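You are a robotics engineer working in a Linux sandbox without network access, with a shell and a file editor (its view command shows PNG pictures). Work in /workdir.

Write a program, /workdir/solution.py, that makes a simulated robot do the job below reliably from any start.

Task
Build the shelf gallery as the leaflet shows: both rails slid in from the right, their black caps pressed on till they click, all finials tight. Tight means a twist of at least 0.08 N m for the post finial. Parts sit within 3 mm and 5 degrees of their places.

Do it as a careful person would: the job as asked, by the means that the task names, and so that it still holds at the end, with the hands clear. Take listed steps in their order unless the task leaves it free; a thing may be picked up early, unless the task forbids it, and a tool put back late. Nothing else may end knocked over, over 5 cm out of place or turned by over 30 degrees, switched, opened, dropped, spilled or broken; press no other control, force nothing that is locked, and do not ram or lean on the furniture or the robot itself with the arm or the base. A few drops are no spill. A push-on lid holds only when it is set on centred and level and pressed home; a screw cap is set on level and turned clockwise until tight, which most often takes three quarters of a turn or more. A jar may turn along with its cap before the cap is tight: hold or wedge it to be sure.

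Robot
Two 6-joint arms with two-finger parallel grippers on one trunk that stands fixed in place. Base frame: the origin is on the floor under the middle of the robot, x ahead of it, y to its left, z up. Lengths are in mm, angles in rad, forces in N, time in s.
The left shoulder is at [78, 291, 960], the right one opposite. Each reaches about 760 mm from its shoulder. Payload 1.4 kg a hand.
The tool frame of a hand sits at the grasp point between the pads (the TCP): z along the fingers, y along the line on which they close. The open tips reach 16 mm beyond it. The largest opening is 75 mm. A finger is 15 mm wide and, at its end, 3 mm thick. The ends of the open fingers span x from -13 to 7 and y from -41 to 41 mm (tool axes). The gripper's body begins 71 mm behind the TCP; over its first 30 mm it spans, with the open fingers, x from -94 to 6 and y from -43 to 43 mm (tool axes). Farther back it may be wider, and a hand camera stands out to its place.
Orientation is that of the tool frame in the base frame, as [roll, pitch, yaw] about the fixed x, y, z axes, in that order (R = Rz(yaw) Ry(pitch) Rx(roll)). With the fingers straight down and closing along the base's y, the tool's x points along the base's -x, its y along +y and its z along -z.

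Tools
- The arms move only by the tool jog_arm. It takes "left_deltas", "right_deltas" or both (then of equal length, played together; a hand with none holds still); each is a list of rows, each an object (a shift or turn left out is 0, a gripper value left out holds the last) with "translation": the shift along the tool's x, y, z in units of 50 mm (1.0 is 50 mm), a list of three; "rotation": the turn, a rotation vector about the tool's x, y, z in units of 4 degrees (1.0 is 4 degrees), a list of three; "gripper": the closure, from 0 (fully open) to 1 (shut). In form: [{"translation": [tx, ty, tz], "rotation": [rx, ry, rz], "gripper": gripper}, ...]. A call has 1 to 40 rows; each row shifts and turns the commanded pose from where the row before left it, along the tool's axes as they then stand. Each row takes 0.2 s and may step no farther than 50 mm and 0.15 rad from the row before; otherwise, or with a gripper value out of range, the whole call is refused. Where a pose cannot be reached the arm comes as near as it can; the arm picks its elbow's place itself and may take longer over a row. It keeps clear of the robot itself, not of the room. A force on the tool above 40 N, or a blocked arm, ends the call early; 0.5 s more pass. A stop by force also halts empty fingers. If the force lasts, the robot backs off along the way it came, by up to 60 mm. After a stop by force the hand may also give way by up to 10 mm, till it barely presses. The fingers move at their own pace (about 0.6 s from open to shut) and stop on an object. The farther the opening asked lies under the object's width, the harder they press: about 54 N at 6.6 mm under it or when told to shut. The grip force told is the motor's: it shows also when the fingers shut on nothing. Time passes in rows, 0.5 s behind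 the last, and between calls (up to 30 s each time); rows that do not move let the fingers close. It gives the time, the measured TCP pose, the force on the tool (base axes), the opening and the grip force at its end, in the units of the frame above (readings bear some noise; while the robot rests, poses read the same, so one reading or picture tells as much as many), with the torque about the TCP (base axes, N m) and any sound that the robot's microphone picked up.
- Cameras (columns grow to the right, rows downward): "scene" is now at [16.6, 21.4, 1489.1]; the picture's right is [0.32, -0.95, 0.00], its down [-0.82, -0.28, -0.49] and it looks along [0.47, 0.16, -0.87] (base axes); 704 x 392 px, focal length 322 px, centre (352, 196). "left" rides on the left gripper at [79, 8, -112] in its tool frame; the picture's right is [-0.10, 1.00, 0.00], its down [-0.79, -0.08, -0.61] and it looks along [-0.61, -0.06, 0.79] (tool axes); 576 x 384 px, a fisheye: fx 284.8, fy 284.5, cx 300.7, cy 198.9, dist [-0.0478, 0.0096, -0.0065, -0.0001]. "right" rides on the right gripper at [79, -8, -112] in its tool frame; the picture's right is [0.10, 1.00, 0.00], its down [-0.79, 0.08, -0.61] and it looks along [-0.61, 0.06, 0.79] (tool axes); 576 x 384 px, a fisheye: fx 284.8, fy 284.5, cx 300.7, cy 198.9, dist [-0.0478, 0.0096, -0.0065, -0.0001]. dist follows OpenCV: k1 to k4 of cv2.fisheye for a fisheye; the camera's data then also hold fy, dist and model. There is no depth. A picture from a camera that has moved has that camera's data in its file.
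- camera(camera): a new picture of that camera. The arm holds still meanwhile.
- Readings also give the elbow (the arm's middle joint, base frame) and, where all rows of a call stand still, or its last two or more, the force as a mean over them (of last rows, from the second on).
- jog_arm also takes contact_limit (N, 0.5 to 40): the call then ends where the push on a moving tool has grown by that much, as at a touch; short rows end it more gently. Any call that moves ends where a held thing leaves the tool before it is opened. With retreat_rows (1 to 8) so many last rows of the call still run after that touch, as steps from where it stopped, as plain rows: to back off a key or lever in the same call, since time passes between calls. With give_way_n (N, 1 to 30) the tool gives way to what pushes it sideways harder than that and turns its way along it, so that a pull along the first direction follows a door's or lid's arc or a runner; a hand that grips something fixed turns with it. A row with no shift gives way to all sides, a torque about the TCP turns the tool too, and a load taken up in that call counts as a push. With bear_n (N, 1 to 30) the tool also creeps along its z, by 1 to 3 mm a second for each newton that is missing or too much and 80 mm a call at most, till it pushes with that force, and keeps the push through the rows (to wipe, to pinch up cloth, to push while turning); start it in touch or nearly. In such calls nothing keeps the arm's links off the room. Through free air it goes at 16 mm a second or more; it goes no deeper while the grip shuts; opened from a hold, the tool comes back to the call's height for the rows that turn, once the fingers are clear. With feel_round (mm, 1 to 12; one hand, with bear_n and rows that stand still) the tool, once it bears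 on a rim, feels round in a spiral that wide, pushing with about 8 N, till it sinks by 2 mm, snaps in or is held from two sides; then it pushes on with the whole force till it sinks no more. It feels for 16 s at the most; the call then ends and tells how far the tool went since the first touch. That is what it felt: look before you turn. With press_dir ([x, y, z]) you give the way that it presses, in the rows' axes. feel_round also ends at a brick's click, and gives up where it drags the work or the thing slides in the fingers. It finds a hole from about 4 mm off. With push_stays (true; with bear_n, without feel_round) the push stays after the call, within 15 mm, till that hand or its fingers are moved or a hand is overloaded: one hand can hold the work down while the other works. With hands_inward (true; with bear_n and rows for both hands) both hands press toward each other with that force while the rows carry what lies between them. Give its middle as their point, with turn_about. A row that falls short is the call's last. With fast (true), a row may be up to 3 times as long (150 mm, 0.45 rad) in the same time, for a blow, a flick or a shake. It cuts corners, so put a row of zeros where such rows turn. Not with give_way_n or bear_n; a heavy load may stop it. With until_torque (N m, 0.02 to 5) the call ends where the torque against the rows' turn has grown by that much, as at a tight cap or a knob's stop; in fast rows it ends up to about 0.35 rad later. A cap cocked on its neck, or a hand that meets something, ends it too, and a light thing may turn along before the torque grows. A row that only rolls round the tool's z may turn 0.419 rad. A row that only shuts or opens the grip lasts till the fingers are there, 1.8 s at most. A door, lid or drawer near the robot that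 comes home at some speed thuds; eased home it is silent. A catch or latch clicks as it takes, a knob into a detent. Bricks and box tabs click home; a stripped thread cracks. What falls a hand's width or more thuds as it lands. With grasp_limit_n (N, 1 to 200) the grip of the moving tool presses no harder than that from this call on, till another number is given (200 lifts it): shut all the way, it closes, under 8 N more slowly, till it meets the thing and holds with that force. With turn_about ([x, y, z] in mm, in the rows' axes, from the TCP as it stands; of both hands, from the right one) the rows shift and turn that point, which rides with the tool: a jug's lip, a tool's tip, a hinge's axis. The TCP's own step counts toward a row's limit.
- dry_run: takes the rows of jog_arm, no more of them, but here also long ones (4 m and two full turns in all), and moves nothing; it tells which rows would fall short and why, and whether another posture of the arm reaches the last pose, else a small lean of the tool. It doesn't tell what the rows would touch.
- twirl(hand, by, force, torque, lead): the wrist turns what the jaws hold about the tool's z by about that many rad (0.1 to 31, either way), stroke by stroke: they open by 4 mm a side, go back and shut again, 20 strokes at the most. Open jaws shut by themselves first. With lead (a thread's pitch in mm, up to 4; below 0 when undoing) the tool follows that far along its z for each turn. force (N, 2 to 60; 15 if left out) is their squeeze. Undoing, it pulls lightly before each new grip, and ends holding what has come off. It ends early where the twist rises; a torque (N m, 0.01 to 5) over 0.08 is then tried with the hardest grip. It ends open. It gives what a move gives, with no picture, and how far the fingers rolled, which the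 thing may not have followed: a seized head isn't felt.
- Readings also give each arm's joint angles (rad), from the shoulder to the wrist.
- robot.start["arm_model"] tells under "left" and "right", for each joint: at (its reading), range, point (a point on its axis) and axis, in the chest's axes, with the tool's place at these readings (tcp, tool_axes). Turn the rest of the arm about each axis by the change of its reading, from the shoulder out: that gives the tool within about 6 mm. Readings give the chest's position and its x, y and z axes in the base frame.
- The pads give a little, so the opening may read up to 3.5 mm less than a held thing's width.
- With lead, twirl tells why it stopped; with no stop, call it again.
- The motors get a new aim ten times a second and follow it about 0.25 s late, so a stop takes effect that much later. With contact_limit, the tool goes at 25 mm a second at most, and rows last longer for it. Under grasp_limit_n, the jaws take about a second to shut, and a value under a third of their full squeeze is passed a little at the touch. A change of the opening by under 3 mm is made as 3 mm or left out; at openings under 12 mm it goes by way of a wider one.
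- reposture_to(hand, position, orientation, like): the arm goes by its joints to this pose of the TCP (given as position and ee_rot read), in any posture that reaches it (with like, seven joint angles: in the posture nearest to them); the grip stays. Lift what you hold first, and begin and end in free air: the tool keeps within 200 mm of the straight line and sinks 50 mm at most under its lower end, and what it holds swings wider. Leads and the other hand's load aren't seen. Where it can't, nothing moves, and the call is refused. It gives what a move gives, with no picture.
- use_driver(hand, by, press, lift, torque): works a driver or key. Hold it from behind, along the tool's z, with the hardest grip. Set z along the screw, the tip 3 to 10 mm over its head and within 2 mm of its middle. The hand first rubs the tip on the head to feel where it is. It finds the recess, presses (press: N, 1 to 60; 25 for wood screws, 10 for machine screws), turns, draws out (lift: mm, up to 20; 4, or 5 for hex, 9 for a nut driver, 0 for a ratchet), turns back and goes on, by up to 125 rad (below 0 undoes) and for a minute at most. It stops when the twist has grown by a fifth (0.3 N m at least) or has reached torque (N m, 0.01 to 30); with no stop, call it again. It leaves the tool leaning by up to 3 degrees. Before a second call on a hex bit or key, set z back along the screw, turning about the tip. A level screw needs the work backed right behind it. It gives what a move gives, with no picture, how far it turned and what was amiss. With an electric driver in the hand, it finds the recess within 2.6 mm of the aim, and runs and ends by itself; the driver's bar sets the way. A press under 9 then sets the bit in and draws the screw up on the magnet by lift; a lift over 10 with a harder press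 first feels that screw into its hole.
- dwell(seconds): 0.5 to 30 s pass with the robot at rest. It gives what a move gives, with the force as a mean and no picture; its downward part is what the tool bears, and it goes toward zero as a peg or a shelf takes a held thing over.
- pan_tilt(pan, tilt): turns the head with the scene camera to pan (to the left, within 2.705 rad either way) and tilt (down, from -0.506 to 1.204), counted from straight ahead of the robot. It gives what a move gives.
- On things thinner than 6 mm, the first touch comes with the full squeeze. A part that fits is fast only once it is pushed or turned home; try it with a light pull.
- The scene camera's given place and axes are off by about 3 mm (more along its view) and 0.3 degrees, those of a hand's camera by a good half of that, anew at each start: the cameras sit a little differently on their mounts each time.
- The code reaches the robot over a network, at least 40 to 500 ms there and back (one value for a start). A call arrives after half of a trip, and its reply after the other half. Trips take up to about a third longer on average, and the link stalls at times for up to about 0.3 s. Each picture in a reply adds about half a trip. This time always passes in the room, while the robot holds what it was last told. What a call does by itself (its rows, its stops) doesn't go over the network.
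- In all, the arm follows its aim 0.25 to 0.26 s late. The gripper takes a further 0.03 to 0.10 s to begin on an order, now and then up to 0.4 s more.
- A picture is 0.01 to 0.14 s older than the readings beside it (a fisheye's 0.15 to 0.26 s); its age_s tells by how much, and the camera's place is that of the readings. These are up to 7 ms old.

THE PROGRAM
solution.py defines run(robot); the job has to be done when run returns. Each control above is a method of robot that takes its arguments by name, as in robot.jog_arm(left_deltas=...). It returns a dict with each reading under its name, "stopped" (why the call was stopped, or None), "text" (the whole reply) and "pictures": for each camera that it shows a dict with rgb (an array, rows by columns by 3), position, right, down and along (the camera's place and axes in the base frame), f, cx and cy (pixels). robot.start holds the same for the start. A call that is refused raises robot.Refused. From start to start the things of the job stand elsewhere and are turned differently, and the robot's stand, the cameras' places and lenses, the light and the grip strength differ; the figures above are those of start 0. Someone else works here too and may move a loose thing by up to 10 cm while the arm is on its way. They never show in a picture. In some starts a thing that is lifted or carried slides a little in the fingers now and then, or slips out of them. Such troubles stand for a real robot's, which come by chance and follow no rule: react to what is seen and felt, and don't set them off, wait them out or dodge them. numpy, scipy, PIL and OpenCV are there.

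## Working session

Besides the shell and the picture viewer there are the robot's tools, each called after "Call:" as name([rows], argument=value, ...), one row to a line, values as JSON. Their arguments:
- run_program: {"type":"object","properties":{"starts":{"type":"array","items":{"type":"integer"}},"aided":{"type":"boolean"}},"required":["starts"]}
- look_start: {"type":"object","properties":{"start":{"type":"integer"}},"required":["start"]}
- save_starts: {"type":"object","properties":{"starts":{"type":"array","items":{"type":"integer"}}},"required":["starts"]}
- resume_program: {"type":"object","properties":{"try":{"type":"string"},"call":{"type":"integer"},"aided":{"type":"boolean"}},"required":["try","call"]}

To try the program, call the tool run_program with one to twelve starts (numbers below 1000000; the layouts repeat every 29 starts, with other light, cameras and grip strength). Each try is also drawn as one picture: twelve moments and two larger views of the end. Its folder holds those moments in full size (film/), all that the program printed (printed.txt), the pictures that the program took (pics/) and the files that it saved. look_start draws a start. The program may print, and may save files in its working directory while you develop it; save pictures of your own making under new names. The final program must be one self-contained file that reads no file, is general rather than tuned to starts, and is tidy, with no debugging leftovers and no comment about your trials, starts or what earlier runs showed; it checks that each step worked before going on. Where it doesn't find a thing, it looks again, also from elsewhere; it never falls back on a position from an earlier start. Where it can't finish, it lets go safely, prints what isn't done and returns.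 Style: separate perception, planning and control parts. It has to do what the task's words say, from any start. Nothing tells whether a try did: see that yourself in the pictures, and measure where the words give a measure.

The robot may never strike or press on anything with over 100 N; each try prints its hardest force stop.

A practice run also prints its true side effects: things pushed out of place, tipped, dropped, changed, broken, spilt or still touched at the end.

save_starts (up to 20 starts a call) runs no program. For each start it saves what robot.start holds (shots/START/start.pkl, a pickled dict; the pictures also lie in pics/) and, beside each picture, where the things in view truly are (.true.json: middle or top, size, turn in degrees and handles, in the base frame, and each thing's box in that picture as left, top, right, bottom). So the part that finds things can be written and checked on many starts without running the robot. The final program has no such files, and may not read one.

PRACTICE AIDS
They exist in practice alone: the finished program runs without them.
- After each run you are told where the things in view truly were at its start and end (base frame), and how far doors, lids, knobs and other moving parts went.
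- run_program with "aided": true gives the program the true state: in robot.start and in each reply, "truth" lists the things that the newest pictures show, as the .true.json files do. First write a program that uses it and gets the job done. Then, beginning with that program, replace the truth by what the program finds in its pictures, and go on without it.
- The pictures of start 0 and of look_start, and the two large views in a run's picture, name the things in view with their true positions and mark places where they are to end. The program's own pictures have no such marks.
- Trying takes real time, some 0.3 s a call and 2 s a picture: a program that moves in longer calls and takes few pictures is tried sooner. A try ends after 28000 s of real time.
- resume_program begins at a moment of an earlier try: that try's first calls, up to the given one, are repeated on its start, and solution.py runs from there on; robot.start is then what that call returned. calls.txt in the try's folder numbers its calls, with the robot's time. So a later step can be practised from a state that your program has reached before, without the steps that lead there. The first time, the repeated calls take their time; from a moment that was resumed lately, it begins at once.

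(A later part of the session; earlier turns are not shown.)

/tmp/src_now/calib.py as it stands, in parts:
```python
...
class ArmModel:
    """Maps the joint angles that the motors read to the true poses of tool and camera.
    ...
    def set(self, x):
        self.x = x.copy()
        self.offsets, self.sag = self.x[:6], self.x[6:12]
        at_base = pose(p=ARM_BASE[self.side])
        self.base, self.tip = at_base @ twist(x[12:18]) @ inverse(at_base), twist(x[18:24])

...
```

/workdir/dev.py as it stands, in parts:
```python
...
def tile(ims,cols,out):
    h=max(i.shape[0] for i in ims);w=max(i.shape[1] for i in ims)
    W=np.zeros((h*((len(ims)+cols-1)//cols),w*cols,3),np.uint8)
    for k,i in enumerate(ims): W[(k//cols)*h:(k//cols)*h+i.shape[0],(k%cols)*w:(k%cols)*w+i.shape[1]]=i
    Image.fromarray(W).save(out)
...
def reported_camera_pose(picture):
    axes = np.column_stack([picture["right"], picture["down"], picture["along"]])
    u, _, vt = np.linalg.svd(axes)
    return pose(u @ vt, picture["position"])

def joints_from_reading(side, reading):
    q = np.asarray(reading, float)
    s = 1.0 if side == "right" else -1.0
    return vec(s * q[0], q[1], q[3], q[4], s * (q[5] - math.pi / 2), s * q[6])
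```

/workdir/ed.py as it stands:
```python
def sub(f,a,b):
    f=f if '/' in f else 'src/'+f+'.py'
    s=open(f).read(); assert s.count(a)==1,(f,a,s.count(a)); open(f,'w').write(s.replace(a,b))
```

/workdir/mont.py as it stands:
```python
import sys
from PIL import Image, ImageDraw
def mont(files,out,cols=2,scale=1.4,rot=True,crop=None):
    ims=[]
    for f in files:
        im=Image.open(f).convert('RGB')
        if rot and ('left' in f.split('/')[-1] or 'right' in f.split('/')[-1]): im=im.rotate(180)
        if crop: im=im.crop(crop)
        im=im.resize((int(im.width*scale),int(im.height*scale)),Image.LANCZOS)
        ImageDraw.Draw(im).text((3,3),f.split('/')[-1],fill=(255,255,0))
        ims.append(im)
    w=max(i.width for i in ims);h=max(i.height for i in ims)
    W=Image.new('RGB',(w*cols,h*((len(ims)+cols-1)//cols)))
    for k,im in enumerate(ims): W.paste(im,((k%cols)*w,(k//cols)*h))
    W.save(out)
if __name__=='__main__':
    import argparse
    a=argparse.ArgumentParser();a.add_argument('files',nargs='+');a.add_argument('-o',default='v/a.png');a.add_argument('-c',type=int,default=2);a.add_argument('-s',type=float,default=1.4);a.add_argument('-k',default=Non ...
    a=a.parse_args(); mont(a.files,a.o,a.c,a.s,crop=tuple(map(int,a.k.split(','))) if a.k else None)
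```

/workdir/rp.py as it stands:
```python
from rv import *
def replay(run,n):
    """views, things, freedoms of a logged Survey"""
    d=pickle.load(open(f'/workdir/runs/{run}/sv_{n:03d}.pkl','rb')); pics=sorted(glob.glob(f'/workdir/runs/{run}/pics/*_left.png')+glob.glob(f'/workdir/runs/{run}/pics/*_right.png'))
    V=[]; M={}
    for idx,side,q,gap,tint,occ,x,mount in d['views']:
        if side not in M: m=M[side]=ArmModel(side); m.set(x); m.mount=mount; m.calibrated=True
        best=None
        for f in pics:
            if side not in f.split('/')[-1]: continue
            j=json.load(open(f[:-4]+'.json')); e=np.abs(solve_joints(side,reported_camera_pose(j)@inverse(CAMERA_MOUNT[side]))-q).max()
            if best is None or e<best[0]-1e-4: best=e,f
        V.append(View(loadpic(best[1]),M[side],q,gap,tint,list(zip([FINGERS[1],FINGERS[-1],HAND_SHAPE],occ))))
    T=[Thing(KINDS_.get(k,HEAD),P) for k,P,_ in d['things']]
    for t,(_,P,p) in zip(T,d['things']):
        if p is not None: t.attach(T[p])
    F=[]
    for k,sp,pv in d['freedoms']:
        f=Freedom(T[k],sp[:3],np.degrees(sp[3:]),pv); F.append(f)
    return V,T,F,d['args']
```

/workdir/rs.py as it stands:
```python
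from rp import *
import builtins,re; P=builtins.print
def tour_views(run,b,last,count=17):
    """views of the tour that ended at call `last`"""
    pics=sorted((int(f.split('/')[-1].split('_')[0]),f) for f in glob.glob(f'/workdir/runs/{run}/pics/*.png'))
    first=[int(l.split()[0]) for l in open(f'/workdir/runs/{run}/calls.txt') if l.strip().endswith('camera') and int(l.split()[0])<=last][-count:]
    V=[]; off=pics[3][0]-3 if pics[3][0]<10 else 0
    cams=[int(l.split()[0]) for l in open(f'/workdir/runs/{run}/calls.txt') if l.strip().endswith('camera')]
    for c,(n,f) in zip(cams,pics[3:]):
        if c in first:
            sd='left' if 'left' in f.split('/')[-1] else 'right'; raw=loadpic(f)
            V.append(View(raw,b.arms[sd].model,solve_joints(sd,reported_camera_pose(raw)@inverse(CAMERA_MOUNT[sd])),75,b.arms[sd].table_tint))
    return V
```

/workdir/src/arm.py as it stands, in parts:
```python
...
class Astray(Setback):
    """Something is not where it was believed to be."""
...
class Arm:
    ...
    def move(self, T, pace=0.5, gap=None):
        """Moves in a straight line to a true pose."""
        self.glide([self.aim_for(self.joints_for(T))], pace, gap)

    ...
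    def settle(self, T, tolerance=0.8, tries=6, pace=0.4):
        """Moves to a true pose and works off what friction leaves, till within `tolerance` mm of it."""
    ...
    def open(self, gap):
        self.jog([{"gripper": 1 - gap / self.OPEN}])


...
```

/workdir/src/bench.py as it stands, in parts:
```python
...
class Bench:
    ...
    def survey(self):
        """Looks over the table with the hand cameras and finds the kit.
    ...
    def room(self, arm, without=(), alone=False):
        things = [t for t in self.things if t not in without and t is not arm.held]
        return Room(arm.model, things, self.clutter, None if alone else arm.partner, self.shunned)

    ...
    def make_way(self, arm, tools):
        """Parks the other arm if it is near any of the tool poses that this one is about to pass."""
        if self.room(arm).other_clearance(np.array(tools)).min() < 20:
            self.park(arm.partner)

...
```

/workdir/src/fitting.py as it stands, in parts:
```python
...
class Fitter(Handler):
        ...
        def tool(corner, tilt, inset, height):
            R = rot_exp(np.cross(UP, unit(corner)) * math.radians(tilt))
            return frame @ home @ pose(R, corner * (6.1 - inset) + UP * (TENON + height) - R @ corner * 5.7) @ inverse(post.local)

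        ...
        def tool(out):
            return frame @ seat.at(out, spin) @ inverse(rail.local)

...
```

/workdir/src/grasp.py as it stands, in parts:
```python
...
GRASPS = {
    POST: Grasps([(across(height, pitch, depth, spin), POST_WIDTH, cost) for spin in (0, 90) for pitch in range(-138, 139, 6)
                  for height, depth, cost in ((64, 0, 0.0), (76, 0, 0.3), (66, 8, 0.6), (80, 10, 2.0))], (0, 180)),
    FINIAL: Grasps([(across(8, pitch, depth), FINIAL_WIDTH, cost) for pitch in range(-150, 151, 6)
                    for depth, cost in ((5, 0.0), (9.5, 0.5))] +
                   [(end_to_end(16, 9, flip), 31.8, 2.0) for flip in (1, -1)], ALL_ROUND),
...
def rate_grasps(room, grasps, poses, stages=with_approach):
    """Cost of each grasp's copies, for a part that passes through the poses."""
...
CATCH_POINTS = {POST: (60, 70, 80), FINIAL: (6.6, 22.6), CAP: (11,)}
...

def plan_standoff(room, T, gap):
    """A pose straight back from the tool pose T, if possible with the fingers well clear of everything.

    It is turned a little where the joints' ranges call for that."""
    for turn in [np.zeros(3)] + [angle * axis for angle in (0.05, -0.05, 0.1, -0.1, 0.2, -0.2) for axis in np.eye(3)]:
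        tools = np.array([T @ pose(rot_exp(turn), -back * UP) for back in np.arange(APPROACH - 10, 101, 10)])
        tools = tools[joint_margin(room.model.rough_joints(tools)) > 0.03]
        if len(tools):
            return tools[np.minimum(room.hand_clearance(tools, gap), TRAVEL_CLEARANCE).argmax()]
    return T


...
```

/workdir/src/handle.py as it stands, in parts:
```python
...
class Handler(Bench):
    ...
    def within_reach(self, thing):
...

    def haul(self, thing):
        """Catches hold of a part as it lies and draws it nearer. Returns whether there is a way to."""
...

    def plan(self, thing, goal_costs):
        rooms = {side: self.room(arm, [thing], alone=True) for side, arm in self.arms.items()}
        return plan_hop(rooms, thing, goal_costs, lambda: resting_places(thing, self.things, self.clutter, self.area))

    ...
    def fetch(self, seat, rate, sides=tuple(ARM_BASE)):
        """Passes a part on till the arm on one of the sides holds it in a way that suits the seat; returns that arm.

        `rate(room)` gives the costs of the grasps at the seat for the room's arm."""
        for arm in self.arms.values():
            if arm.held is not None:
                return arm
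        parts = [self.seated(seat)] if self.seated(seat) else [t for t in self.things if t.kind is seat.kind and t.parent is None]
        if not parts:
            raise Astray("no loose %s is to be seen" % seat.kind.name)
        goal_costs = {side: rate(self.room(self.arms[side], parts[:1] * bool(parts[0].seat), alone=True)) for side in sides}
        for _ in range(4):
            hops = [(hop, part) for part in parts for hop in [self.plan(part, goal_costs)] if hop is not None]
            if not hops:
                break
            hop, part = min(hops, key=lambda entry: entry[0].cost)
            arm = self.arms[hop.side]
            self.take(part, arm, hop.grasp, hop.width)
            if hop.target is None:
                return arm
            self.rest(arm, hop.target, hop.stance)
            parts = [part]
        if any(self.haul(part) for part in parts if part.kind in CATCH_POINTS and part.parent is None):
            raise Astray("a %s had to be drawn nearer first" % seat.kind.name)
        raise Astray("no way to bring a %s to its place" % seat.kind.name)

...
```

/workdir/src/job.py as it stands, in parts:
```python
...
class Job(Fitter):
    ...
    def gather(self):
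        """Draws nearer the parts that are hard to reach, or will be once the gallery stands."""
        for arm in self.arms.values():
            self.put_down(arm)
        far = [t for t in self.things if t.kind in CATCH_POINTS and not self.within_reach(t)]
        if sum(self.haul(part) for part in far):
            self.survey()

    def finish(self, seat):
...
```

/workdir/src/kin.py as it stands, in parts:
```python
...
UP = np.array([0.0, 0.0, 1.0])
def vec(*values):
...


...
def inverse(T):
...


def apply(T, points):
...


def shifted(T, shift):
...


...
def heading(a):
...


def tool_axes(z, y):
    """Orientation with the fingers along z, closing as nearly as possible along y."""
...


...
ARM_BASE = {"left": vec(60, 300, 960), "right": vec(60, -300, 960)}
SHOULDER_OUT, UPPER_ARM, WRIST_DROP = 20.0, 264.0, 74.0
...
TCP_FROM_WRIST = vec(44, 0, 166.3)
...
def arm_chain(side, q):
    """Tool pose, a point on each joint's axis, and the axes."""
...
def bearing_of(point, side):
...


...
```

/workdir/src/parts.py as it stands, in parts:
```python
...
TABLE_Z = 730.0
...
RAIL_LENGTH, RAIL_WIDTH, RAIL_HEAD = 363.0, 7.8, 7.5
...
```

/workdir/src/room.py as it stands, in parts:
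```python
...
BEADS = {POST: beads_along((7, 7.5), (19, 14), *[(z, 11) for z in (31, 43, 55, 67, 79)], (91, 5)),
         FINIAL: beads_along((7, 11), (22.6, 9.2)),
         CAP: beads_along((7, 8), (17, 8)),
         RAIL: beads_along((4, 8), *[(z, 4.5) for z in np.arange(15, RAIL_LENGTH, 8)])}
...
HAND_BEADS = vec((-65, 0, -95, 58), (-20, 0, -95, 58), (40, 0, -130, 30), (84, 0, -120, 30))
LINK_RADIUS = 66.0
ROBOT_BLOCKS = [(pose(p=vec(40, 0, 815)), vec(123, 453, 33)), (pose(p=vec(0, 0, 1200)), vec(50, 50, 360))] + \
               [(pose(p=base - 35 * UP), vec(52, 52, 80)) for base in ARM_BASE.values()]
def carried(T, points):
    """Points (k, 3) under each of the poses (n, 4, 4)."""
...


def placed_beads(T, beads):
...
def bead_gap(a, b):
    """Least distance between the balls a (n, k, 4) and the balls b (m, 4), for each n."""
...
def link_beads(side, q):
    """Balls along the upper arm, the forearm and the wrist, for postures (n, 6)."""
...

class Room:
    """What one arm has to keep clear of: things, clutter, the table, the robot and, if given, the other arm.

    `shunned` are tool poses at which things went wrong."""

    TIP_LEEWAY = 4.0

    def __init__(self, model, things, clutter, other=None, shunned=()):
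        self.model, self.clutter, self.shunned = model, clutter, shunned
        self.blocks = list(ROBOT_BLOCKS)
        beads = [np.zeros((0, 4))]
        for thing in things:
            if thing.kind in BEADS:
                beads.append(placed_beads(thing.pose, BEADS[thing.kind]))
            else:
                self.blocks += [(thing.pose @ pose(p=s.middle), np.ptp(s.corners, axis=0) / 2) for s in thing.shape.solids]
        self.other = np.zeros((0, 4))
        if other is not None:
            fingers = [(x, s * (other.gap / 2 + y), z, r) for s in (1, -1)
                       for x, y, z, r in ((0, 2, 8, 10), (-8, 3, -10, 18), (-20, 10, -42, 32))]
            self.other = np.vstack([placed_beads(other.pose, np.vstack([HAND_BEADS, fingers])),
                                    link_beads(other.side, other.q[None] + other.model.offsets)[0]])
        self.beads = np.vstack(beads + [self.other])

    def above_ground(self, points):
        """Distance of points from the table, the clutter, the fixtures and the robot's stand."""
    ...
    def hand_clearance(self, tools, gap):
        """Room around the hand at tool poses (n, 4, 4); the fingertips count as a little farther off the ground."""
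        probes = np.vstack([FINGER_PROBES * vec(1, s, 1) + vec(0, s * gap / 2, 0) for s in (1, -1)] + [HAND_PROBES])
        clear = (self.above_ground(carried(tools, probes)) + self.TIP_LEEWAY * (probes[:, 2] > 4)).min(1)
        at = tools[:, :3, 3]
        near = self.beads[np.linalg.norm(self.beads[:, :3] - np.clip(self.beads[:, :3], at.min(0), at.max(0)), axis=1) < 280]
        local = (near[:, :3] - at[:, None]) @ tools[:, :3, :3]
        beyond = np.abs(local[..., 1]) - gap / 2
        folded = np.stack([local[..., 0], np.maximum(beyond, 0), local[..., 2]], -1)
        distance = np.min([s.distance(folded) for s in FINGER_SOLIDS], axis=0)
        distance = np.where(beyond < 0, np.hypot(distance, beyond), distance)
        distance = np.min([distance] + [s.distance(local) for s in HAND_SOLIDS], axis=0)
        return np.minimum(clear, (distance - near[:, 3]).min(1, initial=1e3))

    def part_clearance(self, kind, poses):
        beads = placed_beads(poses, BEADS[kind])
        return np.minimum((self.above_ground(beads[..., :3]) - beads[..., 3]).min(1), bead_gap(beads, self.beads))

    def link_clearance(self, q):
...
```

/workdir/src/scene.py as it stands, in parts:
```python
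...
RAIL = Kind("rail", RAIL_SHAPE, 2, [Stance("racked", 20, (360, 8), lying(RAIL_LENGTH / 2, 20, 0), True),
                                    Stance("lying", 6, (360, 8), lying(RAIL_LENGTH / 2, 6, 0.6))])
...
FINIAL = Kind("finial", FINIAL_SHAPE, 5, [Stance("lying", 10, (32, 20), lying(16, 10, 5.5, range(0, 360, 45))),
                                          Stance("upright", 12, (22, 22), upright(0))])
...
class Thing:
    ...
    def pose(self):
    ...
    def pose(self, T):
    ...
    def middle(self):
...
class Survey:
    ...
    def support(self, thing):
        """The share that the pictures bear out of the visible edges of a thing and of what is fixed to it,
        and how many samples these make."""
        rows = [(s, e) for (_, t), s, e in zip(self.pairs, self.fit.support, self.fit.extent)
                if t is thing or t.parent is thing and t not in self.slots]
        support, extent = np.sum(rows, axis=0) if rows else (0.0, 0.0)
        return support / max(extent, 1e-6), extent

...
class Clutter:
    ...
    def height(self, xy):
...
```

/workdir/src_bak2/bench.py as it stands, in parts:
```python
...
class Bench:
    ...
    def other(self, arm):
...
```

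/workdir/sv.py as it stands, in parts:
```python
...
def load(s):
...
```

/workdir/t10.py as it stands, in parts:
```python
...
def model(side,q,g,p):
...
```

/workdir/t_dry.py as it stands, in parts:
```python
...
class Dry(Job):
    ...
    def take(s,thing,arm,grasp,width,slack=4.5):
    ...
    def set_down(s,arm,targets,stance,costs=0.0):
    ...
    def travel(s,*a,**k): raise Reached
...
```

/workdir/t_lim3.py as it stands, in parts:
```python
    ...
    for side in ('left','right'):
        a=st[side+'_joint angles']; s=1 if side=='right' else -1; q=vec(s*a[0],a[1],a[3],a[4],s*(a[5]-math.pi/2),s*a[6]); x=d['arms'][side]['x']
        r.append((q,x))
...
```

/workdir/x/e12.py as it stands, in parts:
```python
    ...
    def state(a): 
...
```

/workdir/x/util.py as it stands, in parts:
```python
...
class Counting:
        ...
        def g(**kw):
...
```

```bash
cd /workdir && cat dev.py rv.py rs.py | head -60; python - <<'E'
from rs import *
d=pickle.load(open('runs/064_start165/sv_114.pkl','rb'))
for v in d['views']:
    P(v[1],np.degrees(v[2])); m=ArmModel(v[1]); m.set(v[6]); P(m.tool(v[2]), np.degrees(m.offsets)); P(link_beads(v[1],v[2][None]+m.offsets)[0])
for k,T,p in d['things']: P(k,T[:3,3],p)
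E
ls runs/064_start165/film
```

```text
import sys,json,pickle,glob,os
import numpy as np, cv2
from PIL import Image
np.set_printoptions(precision=3,suppress=True,linewidth=170)
ORDER=open('/workdir/src/ORDER').read().split()
for f in ORDER:
    exec(compile(open(f'/workdir/src/{f}.py').read(),f'/workdir/src/{f}.py','exec'))
def loadpic(path):
    p=json.load(open(path[:-4]+'.json')); p['rgb']=np.array(Image.open(path).convert('RGB')); return p
def boxedges(sx,sy,z0,z1,cx=0,cy=0):
    c=[(cx-sx/2,cy-sy/2),(cx+sx/2,cy-sy/2),(cx+sx/2,cy+sy/2),(cx-sx/2,cy+sy/2)]
    E=[]
    for i in range(4):
        a,b=c[i],c[(i+1)%4]
        E+=[((*a,z0),(*b,z0)),((*a,z1),(*b,z1)),((*a,z0),(*a,z1))]
    return np.array(E,float)
def drawedges(img,lens,C,E,s,col=(0,255,0)):
    for a,b in E:
        P=np.linspace(a,b,20); uv=lens.project(apply(inverse(C),P))
        cv2.polylines(img,[np.round(((uv+.5)*s-.5)*16).astype(np.int32)],False,col,1,cv2.LINE_AA,4)
def big(p,s): return cv2.resize(p['rgb'],None,fx=s,fy=s,interpolation=cv2.INTER_CUBIC)
def tile(ims,cols,out):
    h=max(i.shape[0] for i in ims);w=max(i.shape[1] for i in ims)
    W=np.zeros((h*((len(ims)+cols-1)//cols),w*cols,3),np.uint8)
    for k,i in enumerate(ims): W[(k//cols)*h:(k//cols)*h+i.shape[0],(k%cols)*w:(k%cols)*w+i.shape[1]]=i
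    Image.fromarray(W).save(out)
def drawfit(img,m,T,s,found=True):
    uv=m.lens.project(apply(T,m.points)); sup=m.pull(m.moved(T),1.0)[1]
    for p,k,w in zip(uv,m.kinds,sup):
        c=(0,255,0) if w>0.4 else ((255,255,0) if w>0.15 else (255,0,0))
        if k!=0: c=(0,200,255) if w>0.4 else ((255,0,255))
        cv2.circle(img,tuple(np.round(((p+.5)*s-.5)*16).astype(int)),14,c,-1,cv2.LINE_AA,4)
def reported_camera_pose(picture):
    axes = np.column_stack([picture["right"], picture["down"], picture["along"]])
    u, _, vt = np.linalg.svd(axes)
    return pose(u @ vt, picture["position"])

def joints_from_reading(side, reading):
    q = np.asarray(reading, float)
    s = 1.0 if side == "right" else -1.0
    return vec(s * q[0], q[1], q[3], q[4], s * (q[5] - math.pi / 2), s * q[6])
from dev import *
exec(open('/workdir/x/util.py').read())
class FakeArm:
    def __init__(s,side): s.side=side; s.model=ArmModel(side); s.reply=None; s.pose=np.eye(4)
    def note(s,r): pass
class FB: pass
def state(run,name):
    b=FB(); b.arms={k:FakeArm(k) for k in ('left','right')}; load_state(b,f'/workdir/runs/{run}/{name}'); return b
def view(b,run,n,gap=75):
    f=glob.glob(f'/workdir/runs/{run}/pics/{n:03d}_*.png')[0]; sd='left' if 'left' in f.split('/')[-1] else 'right'; raw=loadpic(f)
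    return View(raw,b.arms[sd].model,solve_joints(sd,reported_camera_pose(raw)@inverse(CAMERA_MOUNT[sd])),gap,b.arms[sd].table_tint)
def onboard(v,B):
    f=sight_board(v,B,(14,8,4,2.5)); v.camera=B@f.camera_on_board; v.from_base=inverse(v.camera); return f
def zoom(v,p,half,size,bodies=(),gain=1.2,spacing=2.0):
    c=apply(v.from_base,p); uv=v.lens.project(c); s=size/(2*half*285/np.linalg.norm(c))
    A=np.array([[-s,0,size/2+s*uv[0]],[0,-s,size/2+s*uv[1]]])
    im=cv2.warpAffine(np.clip(v.picture.rgb*gain,0,255).astype('u1'),A,(size,size),flags=cv2.INTER_CUBIC)
    for k,(sh,T) in enumerate(bodies):
        m=EdgeMatches(v.picture,sh,v.from_base@T,[(a,v.from_base@t) for j,(a,t) in enumerate(bodies) if j!=k],2.5,spacing)
left [-26.7  48.2  96.1  36.7  34.5 -85.6]
[[ -0.4  -0.9  -0.3 357.4]
 [ -0.7   0.5  -0.5   7.9]
 [  0.6  -0.   -0.8 785.7]
 [  0.    0.    0.    1. ]] [ 0.4 -0.6  0.8  1.1  0.8  0.5]
[[ 147.8  256.6 1031.2   66. ]
 [ 182.8  239.3 1066.8   66. ]
 [ 217.8  222.  1102.4   66. ]
 [ 252.7  204.7 1138.    66. ]
 [ 296.5  183.1 1172.8   66. ]
 [ 328.4  167.3 1122.9   66. ]
 [ 360.2  151.6 1073.    66. ]
 [ 392.1  135.8 1023.1   66. ]
 [ 423.9  120.1  973.2   66. ]
 [ 421.2  121.4  899.3   66. ]]
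board [547.2 141.9 730. ] None
post holder [545.5 486.5 730.3] None
rail rest [348.2  24.5 729.1] None
cap rest [380.1 444.1 729.5] None
rail [508.9 -35.5 807.5] 0
rail [508.8 -35.  775.2] 0
post [496.2 300.1 737.1] 0
post [499.2 220.2 737.3] 0
post [505.2  60.3 738. ] 0
post [502.2 140.2 738.1] 0
post [508.3 -19.7 737.7] 0
finial [499.2 220.2 824.4] 0
finial [508.3 -19.7 824.7] 0
finial [505.2  60.3 825.1] 0
finial [502.2 140.2 825. ] 0
finial [340.9 -21.4 747.5] None
cap [495.7 313.1 807.5] 0
cap [495.7 313.1 775.2] 0
00_0s.png
01_87s.png
02_148s.png
03_310s.png
04_592s.png
05_899s.png
06_1114s.png
07_1522s.png
08_2095s.png
09_2748s.png
10_3050s.png
11_3439s.png
```

```bash
cd /workdir && cat > t_wr.py <<'E'
from rs import *
ims=[]
for st in (16,28,0,5):
    d=pickle.load(open(f'shots/{st}/start.pkl','rb')); pic=d['pictures']['scene']
    C=reported_camera_pose(pic); 
    def proj(Pp):
        c=apply(inverse(C),Pp); return c[...,:2]/c[...,2:]*pic['f']+[pic['cx'],pic['cy']]
    for side in ('left','right'):
        q=joints_from_reading(side,d[side+'_joint angles']); T,pts,ax=arm_chain(side,q)
        c=pts[4]; x=-ax[4]; y=ax[3]; z=np.cross(x,y)
        u=proj(c); dist=np.linalg.norm(c-C[:3,3]); s=400/(2*150*pic['f']/dist)
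        if not (0<u[0]<pic['rgb'].shape[1] and 0<u[1]<pic['rgb'].shape[0]): continue
        A=np.array([[s,0,200-s*u[0]],[0,s,200-s*u[1]]])
        im=cv2.warpAffine(np.clip(pic['rgb']*1.8,0,255).astype('u1'),A,(400,400),flags=cv2.INTER_CUBIC)
        def line(Ps,col): cv2.polylines(im,[np.round(proj(np.array(Ps))@A[:,:2].T+A[:,2]).astype(np.int32)],False,col,1,cv2.LINE_AA)
        line([pts[2],pts[3],c,c+T[:3,2]*100],(0,255,0))
        for o in (40,90): line([c+o*x+30*(np.cos(a)*y+np.sin(a)*z) for a in np.linspace(0,6.3,30)],(255,255,0))
        ims.append(im)
tile(ims,3,'v/a.png')
E
python t_wr.py
```

```text
(no output)
```

View /workdir/v/a.png

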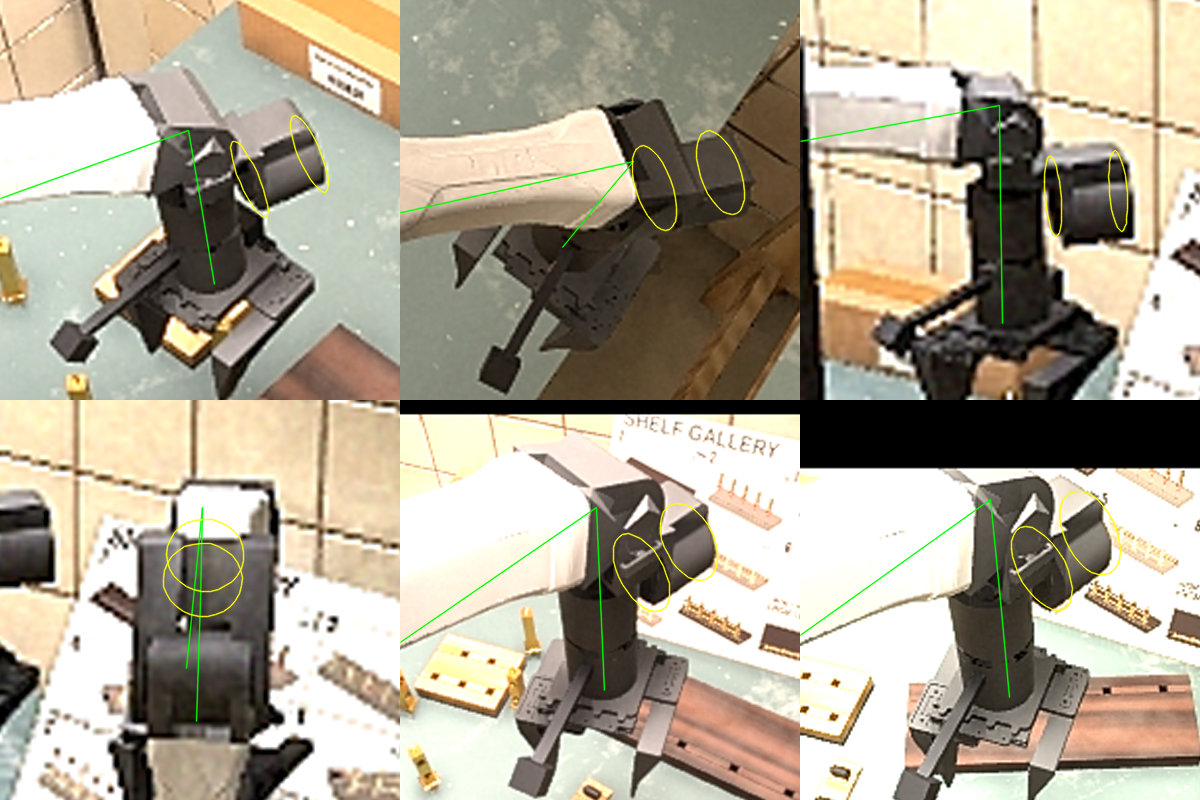

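```bash
cd /workdir && grep -B6 -A3 "passed its limit" runs/060_start167/log.txt | cut -c1-170 | head -24; ls runs/064_start165/my_03[67]*; python mont.py runs/064_start165/my_036* runs/064_start165/my_037* runs/064_start158/my_013* -o v/a.png -c 3 -s 1; cat t_dry.py
```

```text
[1260]     #100 sight_held r board 0.81/1065 [ 1.  -0.7  1.5  0.1  0.2 -0.1] finial 0.69/35 [ 0.1 -0.  -0.7  0.1 -0.1 -0.1] cams 1.7
[1260]     # held err [-0.2 -0.3  0.4]
[1260]    set on [-0.3  0.8  6.4] sunk 3.1
[1263]    stroke right 112 lean 54
[1270]     #101 gauge r board 0.63/386 [ 9.7  1.7  4.5 -0.1 -0.2 -0.2] cams
[1270]     #102 gauge r board 0.72/395 [-0.3 -0.2  4.8 -0.1 -0.2  0. ] cams
[1274]    ! stopped in row 3 (right hand): the force on the tool passed its limit at 40 N (the readings are from after the
[1276] finial 2: stopped in row 3 (right hand): the force on the tool passed its limit at 40 N (the readings are from after the stop); the commanded pose is now the measu
[1276] SETBACK in <lambda> fit_finial screw settle glide jog
[1281]    stroke right 96 lean 54
[1285]     #103 gauge r board 0.71/427 [-7.8  0.7  0.3  0.1  0.1  0.2] cams
runs/064_start165/my_036_sight_lying_post.jpg
runs/064_start165/my_037_sight_lying_post.jpg
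"""offline: can a part dropped anywhere be brought to its seat?  python t_dry.py KIND N SEED"""
from rs import *
import sys,time
np.set_printoptions(precision=1,suppress=True,linewidth=200)
class Reached(Exception): pass
class DryArm(FakeArm):
    held=None; gap=75.; OPEN=75.
class Dry(Job):
    def __init__(s,run,ck):
        s.arms={k:DryArm(k) for k in ('left','right')}; s.shunned=[]; load_state(s,f'/workdir/runs/{run}/{ck}'); s.trace=[]
        for k,a in s.arms.items(): a.pose=PARKING[k]; a.q=a.model.joints(a.pose)
        s.arms['left'].partner,s.arms['right'].partner=s.arms['right'],s.arms['left']
    def take(s,thing,arm,grasp,width,slack=4.5):
        s.trace.append(('haul ' if slack>5 else 'take ')+arm.side[0]); arm.gap=min(width,20)
        thing.parent,thing.local,thing.seat,arm.held=arm,inverse(grasp),None,thing
    def set_down(s,arm,targets,stance,costs=0.0):
        thing,gap=arm.held,arm.gap+FINGER_ROOM; tools=targets@inverse(thing.local)
        costs=costs+rate_tools(s.room(arm,alone=True),with_approach(tools),gap,0.0)
        if not np.isfinite(costs.min()): raise Setback('no way to set down')
        thing.parent=None; arm.held=None; thing.local=targets[costs.argmin()]; thing.stance=stance; s.trace.append('%s@%s'%(stance.name,thing.middle[:2].round()))
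    def travel(s,*a,**k): raise Reached
def stage(run,kind,rng):
    cks=sorted(glob.glob(f'/workdir/runs/{run}/ck_*.pkl'),key=lambda f:int(f.split('_')[-1][:-4])); good=[]
    for f in cks:
        b=Dry(run,f.split('/')[-1]); nxt=[x for x in b.steps() if x not in b.fast]
        if nxt and nxt[0].kind is kind and not any(a.held for a in b.arms.values()) and not b.seated(nxt[0]): good.append((b,nxt[0]))
    return good[rng.integers(len(good))] if good else (None,None)
if __name__=='__main__':
    kind=KINDS_[sys.argv[1]]; rng=np.random.default_rng(int(sys.argv[3])); runs=sorted(d.split('/')[-1] for d in glob.glob('/workdir/runs/04[147]_start*')); n=0; bad=0
    while n<int(sys.argv[2]):
        run=runs[rng.integers(len(runs))]; b,seat=stage(run,kind,rng)
        if b is None: continue
        loose=[t for t in b.things if t.kind is kind and t.parent is None]
        if not loose: continue
        part=loose[0]; b.things=[t for t in b.things if t not in loose[1:]]; others=[t for t in b.things if t is not part]
        stance=[x for x in kind.stances if x.name=='lying'][0]; room=Room(None,others,b.clutter)
        for _ in range(200):
            xy=vec(rng.uniform(b.area[0][0]+30,680),rng.uniform(-400,600)); g=float(ground_height(others,xy))
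            T=pose(rot_z(rng.uniform(0,6.28)),vec(*xy,g))@stance.poses[rng.integers(len(stance.poses))]
            if room.part_clearance(kind,shifted(T,6*UP)[None])[0]>0: break
        else: continue
        part.local,part.stance=T,stance; n+=1; t0=time.time(); at=part.middle; res='FAIL'
        near=bead_gap(placed_beads(T[None],BEADS[kind]),room.beads)[0]; wall=room.part_clearance(kind,shifted(T,20*UP)[None])[0]
        for tried in range(4):
            try: {POST:b.fit_post,RAIL:b.fit_rail,CAP:b.fit_cap,FINIAL:b.fit_finial}[kind](seat)
            except Reached: res='ok'; break
            except Setback as e:
                b.trace.append('<%s>'%str(e)[:18])
                if str(e).startswith('no way'): break
        bad+=res!='ok'
        if res!='ok' or len(b.trace)>4 or len(sys.argv)>4: P(n,res,run,seat.name,at,'axis %.0f'%math.degrees(math.atan2(T[1,2],T[0,2])),'onboard',apply(inverse(b.board.pose),at)[:2].round(),'near %.0f'%near,'%.0fs'%(time.time()-t0),' '.join(b.trace),flush=True)
    P('failed',bad,'of',n)
```

View /workdir/v/a.png

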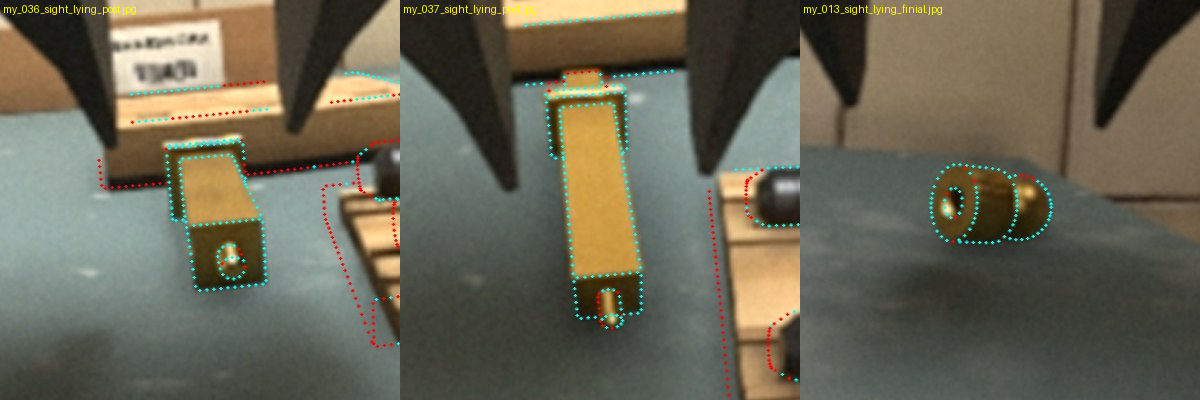

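```bash
cd /workdir && ls -d runs/0{41,44,47,51,53,54,59,60,63,64}_start* | wc -l; cat runs/0{41,44,47,51,53,54,60,63,64}_start*/log.txt runs/059_start*/printed.txt 2>/dev/null | grep -E "^\[[0-9]+\] [a-z][a-z0-9 ]*: " | sed -E 's/^\[[0-9]+\] +[a-z0-9 ]*: //; s/[0-9.]+/N/g' | cut -c1-70 | sort | uniq -c | sort -rn | head -40; grep -l "slipped out" runs/0{41,44,47,51,53,54,59,60,63,64}_start*/{log,printed}.txt 2>/dev/null | wc -l;  grep -hE "(rail|cap) slipped" runs/0[3-6]*/log.txt
```

```text
75
     18 no way to bring a finial to its place
     12 a post had to be drawn nearer first
     10 the rail does not slide
     10 the finial slipped out of the fingers
     10 no loose post is to be seen
      9 the finial is not where it was
      8 the finial is not in the hand as thought
      8 the fingers are held off the finial
      7 the post is not where it was
      7 a pose lies out of reach
      6 the fingers missed the rail
      6 stopped in row N (right hand): the arm was blocked; the commanded pose
      5 the post slipped out of the fingers
      5 the post did not go into its socket
      5 the fingers missed the finial
      5 the cap is not where it was
      5 the cap did not snap on
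      4 a finial had to be drawn nearer first
      3 the finial does not go over its stud
      3 the cap slipped out of the fingers
      3 the cap does not go over the rail's tip
      3 stopped in row N (left hand): the held thing left the tool; the comman
      3 a pose lay out of reach
      2 the fingers missed the cap
      2 the cap is not in the hand as thought
      2 the board is not where it was
      2 no way to push on the rail's head
      2 no clear way for the right arm
      1 the post lies otherwise than thought
      1 the cap lies otherwise than thought
      1 stopped in row N (right hand): the force on the tool passed its limit 
      1 stopped in row N (right hand): the arm was blocked (hand on something 
      1 stopped in row N (left hand): the force on the tool passed its limit a
      1 no clear way for the left arm
17
[442] lower rail: the rail slipped out of the fingers
[808] upper rail: the rail slipped out of the fingers
[308] cap of the lower rail: the cap slipped out of the fingers
[555] cap of the upper rail: the cap slipped out of the fingers
[487] cap of the upper rail: the cap slipped out of the fingers
```

```bash
cd /workdir && cp -r src src_bak9 && sed -n 20,60p rs.py && cat ed.py && ls runs/053_start129/ck* runs/064_start158/ck* | head -40 && python - <<'E'
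from rs import *
for run,ck in (('064_start158','ck_232.pkl'),):
    b=state(run,ck); P(b.area)
    for t in b.things: P(t.kind.name,t.middle)
    for y in (-450,-400,-300,-200,-100,0): P(y,[int(b.clutter.height(vec(x,y))-730) for x in range(700,950,20)])
E
```

```text
def sub(f,a,b):
    f=f if '/' in f else 'src/'+f+'.py'
    s=open(f).read(); assert s.count(a)==1,(f,a,s.count(a)); open(f,'w').write(s.replace(a,b))
runs/053_start129/ck_1030.pkl
runs/053_start129/ck_1218.pkl
runs/053_start129/ck_138.pkl
runs/053_start129/ck_1440.pkl
runs/053_start129/ck_1635.pkl
runs/053_start129/ck_168.pkl
runs/053_start129/ck_201.pkl
runs/053_start129/ck_2181.pkl
runs/053_start129/ck_240.pkl
runs/053_start129/ck_278.pkl
runs/053_start129/ck_314.pkl
runs/053_start129/ck_36.pkl
runs/053_start129/ck_403.pkl
runs/053_start129/ck_638.pkl
runs/053_start129/ck_729.pkl
runs/053_start129/ck_785.pkl
runs/064_start158/ck_1175.pkl
runs/064_start158/ck_140.pkl
runs/064_start158/ck_1572.pkl
runs/064_start158/ck_1758.pkl
runs/064_start158/ck_232.pkl
runs/064_start158/ck_2457.pkl
runs/064_start158/ck_266.pkl
runs/064_start158/ck_300.pkl
runs/064_start158/ck_341.pkl
runs/064_start158/ck_36.pkl
runs/064_start158/ck_378.pkl
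runs/064_start158/ck_432.pkl
runs/064_start158/ck_521.pkl
runs/064_start158/ck_610.pkl
runs/064_start158/ck_702.pkl
runs/064_start158/ck_755.pkl
runs/064_start158/ck_976.pkl
(array([ 285., -471.]), array([1011.,  759.]))
board [564.8 149.1 742. ]
post holder [549.6 499.4 743.3]
rail rest [364.5  36.5 739.7]
cap rest [423.7 334.9 733.5]
rail [390.1  40.7 750.6]
rail [339.2  40.1 750.8]
post [378.1 476.2 779.7]
post [562.1 384.7 777.6]
post [692.  234.7 777.2]
post [380.7 267.7 778.3]
post [453.7 238.7 778.7]
finial [ 680.2 -190.8  738.9]
finial [ 419.  -219.6  740.5]
finial [ 508.3 -262.4  740.1]
finial [ 515.4 -375.7  739.8]
finial [ 790.6 -398.7  740.1]
cap [447.3 338.4 746.1]
cap [398.  330.5 746.3]
-450 [0, 0, 0, 0, 0, 0, 0, 0, 0, 0, 0, 0, 0]
-400 [0, 0, 0, 0, 0, 0, 0, 0, 0, 0, 0, 0, 0]
-300 [0, 0, 0, 0, 0, 0, 0, 0, 0, 0, 0, 0, 0]
-200 [0, 0, 0, 0, 0, 0, 0, 0, 0, 0, 0, 0, 0]
-100 [0, 0, 25, 58, 84, 109, 142, 168, 193, 226, 252, 270, 270]
0 [0, 0, 16, 50, 75, 100, 134, 159, 184, 218, 243, 268, 270]
```

```bash
cd /workdir && python - <<'E'
from ed import sub
# wrist in the clearance model
sub('room','''class Room:
    """What one''','''def wrist_beads(side, tools):
    """Balls for the wrist's bend and for the motor that stands out from it, at tool poses (n, 4, 4)."""
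    centre = carried(tools, -TCP_FROM_WRIST[None])
    across = np.cross(UP, centre - ARM_BASE[side])
    out = np.cross(tools[:, None, :3, 2], across)
    out, up = (v / np.linalg.norm(v, axis=-1, keepdims=True) for v in (out, np.cross(out, across)))
    points = centre + out * WRIST_BEADS[:, :1] + up * WRIST_BEADS[:, 1:2]
    return np.concatenate([points, np.broadcast_to(WRIST_BEADS[:, 2:], points.shape[:-1] + (1,))], -1)


class Room:
    """What one''')
sub('room','''LINK_RADIUS = 66.0
''','''WRIST_BEADS = vec((58, 0, 36), (76, 0, 36), (35, 45, 42), (0, WRIST_DROP, 45))
LINK_RADIUS = 66.0
''')
sub('room','''            self.other = np.vstack([placed_beads(other.pose, np.vstack([HAND_BEADS, fingers])),
''','''            self.other = np.vstack([placed_beads(other.pose, np.vstack([HAND_BEADS, fingers])),
                                    wrist_beads(other.side, other.pose[None])[0],
''')
sub('room','''        """Room around the hand at tool poses (n, 4, 4); the fingertips count as a little farther off the ground."""''',
'''        """Room around hand and wrist at tool poses (n, 4, 4); the fingertips count as a little farther off the ground."""''')
sub('room','''        return np.minimum(clear, (distance - near[:, 3]).min(1, initial=1e3))

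    def part_clearance(self, kind, poses):
        beads = placed_beads(poses, BEADS[kind])
        return np.minimum((self.above_ground(beads[..., :3]) - beads[..., 3]).min(1), bead_gap(beads, self.beads))
''','''        wrist = self.bead_clearance(wrist_beads(self.model.side, tools))
        return np.min([clear, wrist, (distance - near[:, 3]).min(1, initial=1e3)], axis=0)

    def bead_clearance(self, beads):
        return np.minimum((self.above_ground(beads[..., :3]) - beads[..., 3]).min(1), bead_gap(beads, self.beads))

    def part_clearance(self, kind, poses):
        return self.bead_clearance(placed_beads(poses, BEADS[kind]))
''')
# rake
sub('grasp','''def plan_standoff(room, T, gap):''','''def plan_rake(room, rail, thing):
    """A cost, a grasp of the rail, and its poses at both ends of a stroke in which its tip sweeps a far part nearer."""
    grasps, bearing, plans = GRASPS[RAIL], bearing_of(thing.middle, room.model.side), []
    taking = rate_grasps(room, grasps, [rail.pose]) + grasps.costs[:, None]
    for angle in np.radians([-70, -55, -40, 40, 55, 70]):
        along, inward = heading(bearing + angle), heading(bearing + angle + math.copysign(math.pi / 2, angle))
        axes = tool_axes(along - 0.14 * UP, inward)
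        tip = vec(*thing.middle[:2], TABLE_Z + RAIL_WIDTH / 2) + 40 * along - (thing.shape.radius + 14) * inward
        stroke = np.array([pose(axes, tip + gone * inward - RAIL_LENGTH * axes[:, 2]) for gone in np.linspace(0, 140, 5)])
        cost = rate_grasps(room, grasps, stroke) + taking.min(1, keepdims=True) - 4 * abs(math.sin(angle))
        cost += np.inf if room.part_clearance(RAIL, pose(p=10 * UP) @ stroke).min() < 6 else 0
        grasp, spin = np.unravel_index(cost.argmin(), cost.shape)
        taken = grasps.tools[grasp, taking[grasp].argmin()]
        plans.append((cost.min(), taken, stroke[[0, -1]] @ grasps.tools[grasp, spin] @ inverse(taken)))
    return min(plans, key=lambda plan: plan[0])


def plan_standoff(room, T, gap):''')
sub('handle','''    def plan(self, thing, goal_costs):''','''    def rake(self, thing):
        """Sweeps a part that no hand reaches nearer with a loose rail, and puts that back. Returns whether there is a way to."""
        fixed = [t for t in self.things if t.kind is not FINIAL or t.parent is not None]
        plans = [(*plan_rake(self.room(arm, [rail, thing], alone=True), rail, thing), rail, arm)
                 for rail in self.things if rail.kind is RAIL and rail.parent is None for arm in self.arms.values()]
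        if not any(np.isfinite(plan[0]) for plan in plans):
            return False
        _, grasp, stroke, rail, arm = min(plans, key=lambda plan: plan[0])
        was, stance = rail.pose, rail.stance
        self.take(rail, arm, grasp, RAIL_WIDTH)
        start, end = stroke @ inverse(rail.local)
        self.make_way(arm, [start, end])
        self.travel(arm, shifted(start, 45 * UP))
        arm.settle(shifted(start, 8 * UP), 2.0, 2, pace=0.25)
        for T in (shifted(start, -5 * UP), shifted(end, -5 * UP), shifted(end, 45 * UP)):
            arm.move(T, 0.15)
        self.set_down(arm, was[None], stance)
        return True

    def plan(self, thing, goal_costs):'''.replace("        fixed = [t for t in self.things if t.kind is not FINIAL or t.parent is not None]\n",""))
sub('handle','''        if any(self.haul(part) for part in parts if part.kind in CATCH_POINTS and part.parent is None):
''','''        if any(self.haul(part) or self.rake(part) for part in parts if part.kind in CATCH_POINTS and part.parent is None):
''')
sub('job','''        if sum(self.haul(part) for part in far):
            self.survey()
''','''        beyond = [part for part in far if not self.haul(part)]
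        if any(self.rake(part) for part in beyond):
            raise Astray("a part had to be raked nearer first")
        if len(beyond) < len(far):
            self.survey()
''')
E
cat > t_rake.py <<'E'
from t_dry import *
for run,ck in (('064_start158','ck_232.pkl'),('053_start129','ck_138.pkl')):
    b=Dry(run,ck)
    for t in b.things:
        if t.kind in CATCH_POINTS and not b.within_reach(t):
            P(run,t.kind.name,t.middle)
            for rail in [r for r in b.things if r.kind is RAIL]:
                for arm in b.arms.values():
                    t0=time.time(); c,g,s=plan_rake(b.room(arm,[rail,t],alone=True),rail,t)
                    T=s@g
                    P('  ',arm.side,'%.1f'%c,g[2,3],T[:,:3,3],'lean %.0f'%math.degrees(math.acos(-T[0,2,2])),'along',s[0,:3,2],'%.1fs'%(time.time()-t0))
E
python t_rake.py
```

```text
064_start158 finial [ 790.6 -398.7  740.1]
   left inf 154.35299603693085 [[ 888.  -258.7  758. ]
 [ 759.9 -202.4  758. ]] lean 146 along [-0.4 -0.9 -0.1] 0.3s
   right -0.2 139.29391029825825 [[ 690.8 -246.2  776. ]
 [ 587.2 -340.4  776. ]] lean 38 along [ 0.7 -0.7 -0.1] 1.9s
   left inf 154.35299603693085 [[ 888.  -258.7  758. ]
 [ 759.9 -202.4  758. ]] lean 146 along [-0.4 -0.9 -0.1] 0.4s
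   right -0.2 139.29391029825825 [[ 690.8 -246.2  776. ]
 [ 587.2 -340.4  776. ]] lean 38 along [ 0.7 -0.7 -0.1] 2.0s
053_start129 finial [ 819.7 -269.2  739.1]
   left inf 154.35299603693085 [[ 899.6 -118.6  758. ]
 [ 765.6  -78.   758. ]] lean 146 along [-0.3 -0.9 -0.1] 0.3s
   right 0.3 139.29391029825825 [[ 704.4 -410.1  774.9]
 [ 610.1 -306.6  774.9]] lean 44 along [ 0.7  0.7 -0.1] 1.4s
   left inf 154.35299603693085 [[ 899.6 -118.6  758. ]
 [ 765.6  -78.   758. ]] lean 146 along [-0.3 -0.9 -0.1] 0.3s
   right 0.3 139.29391029825825 [[ 704.4 -410.1  774.9]
 [ 610.1 -306.6  774.9]] lean 44 along [ 0.7  0.7 -0.1] 1.3s
```

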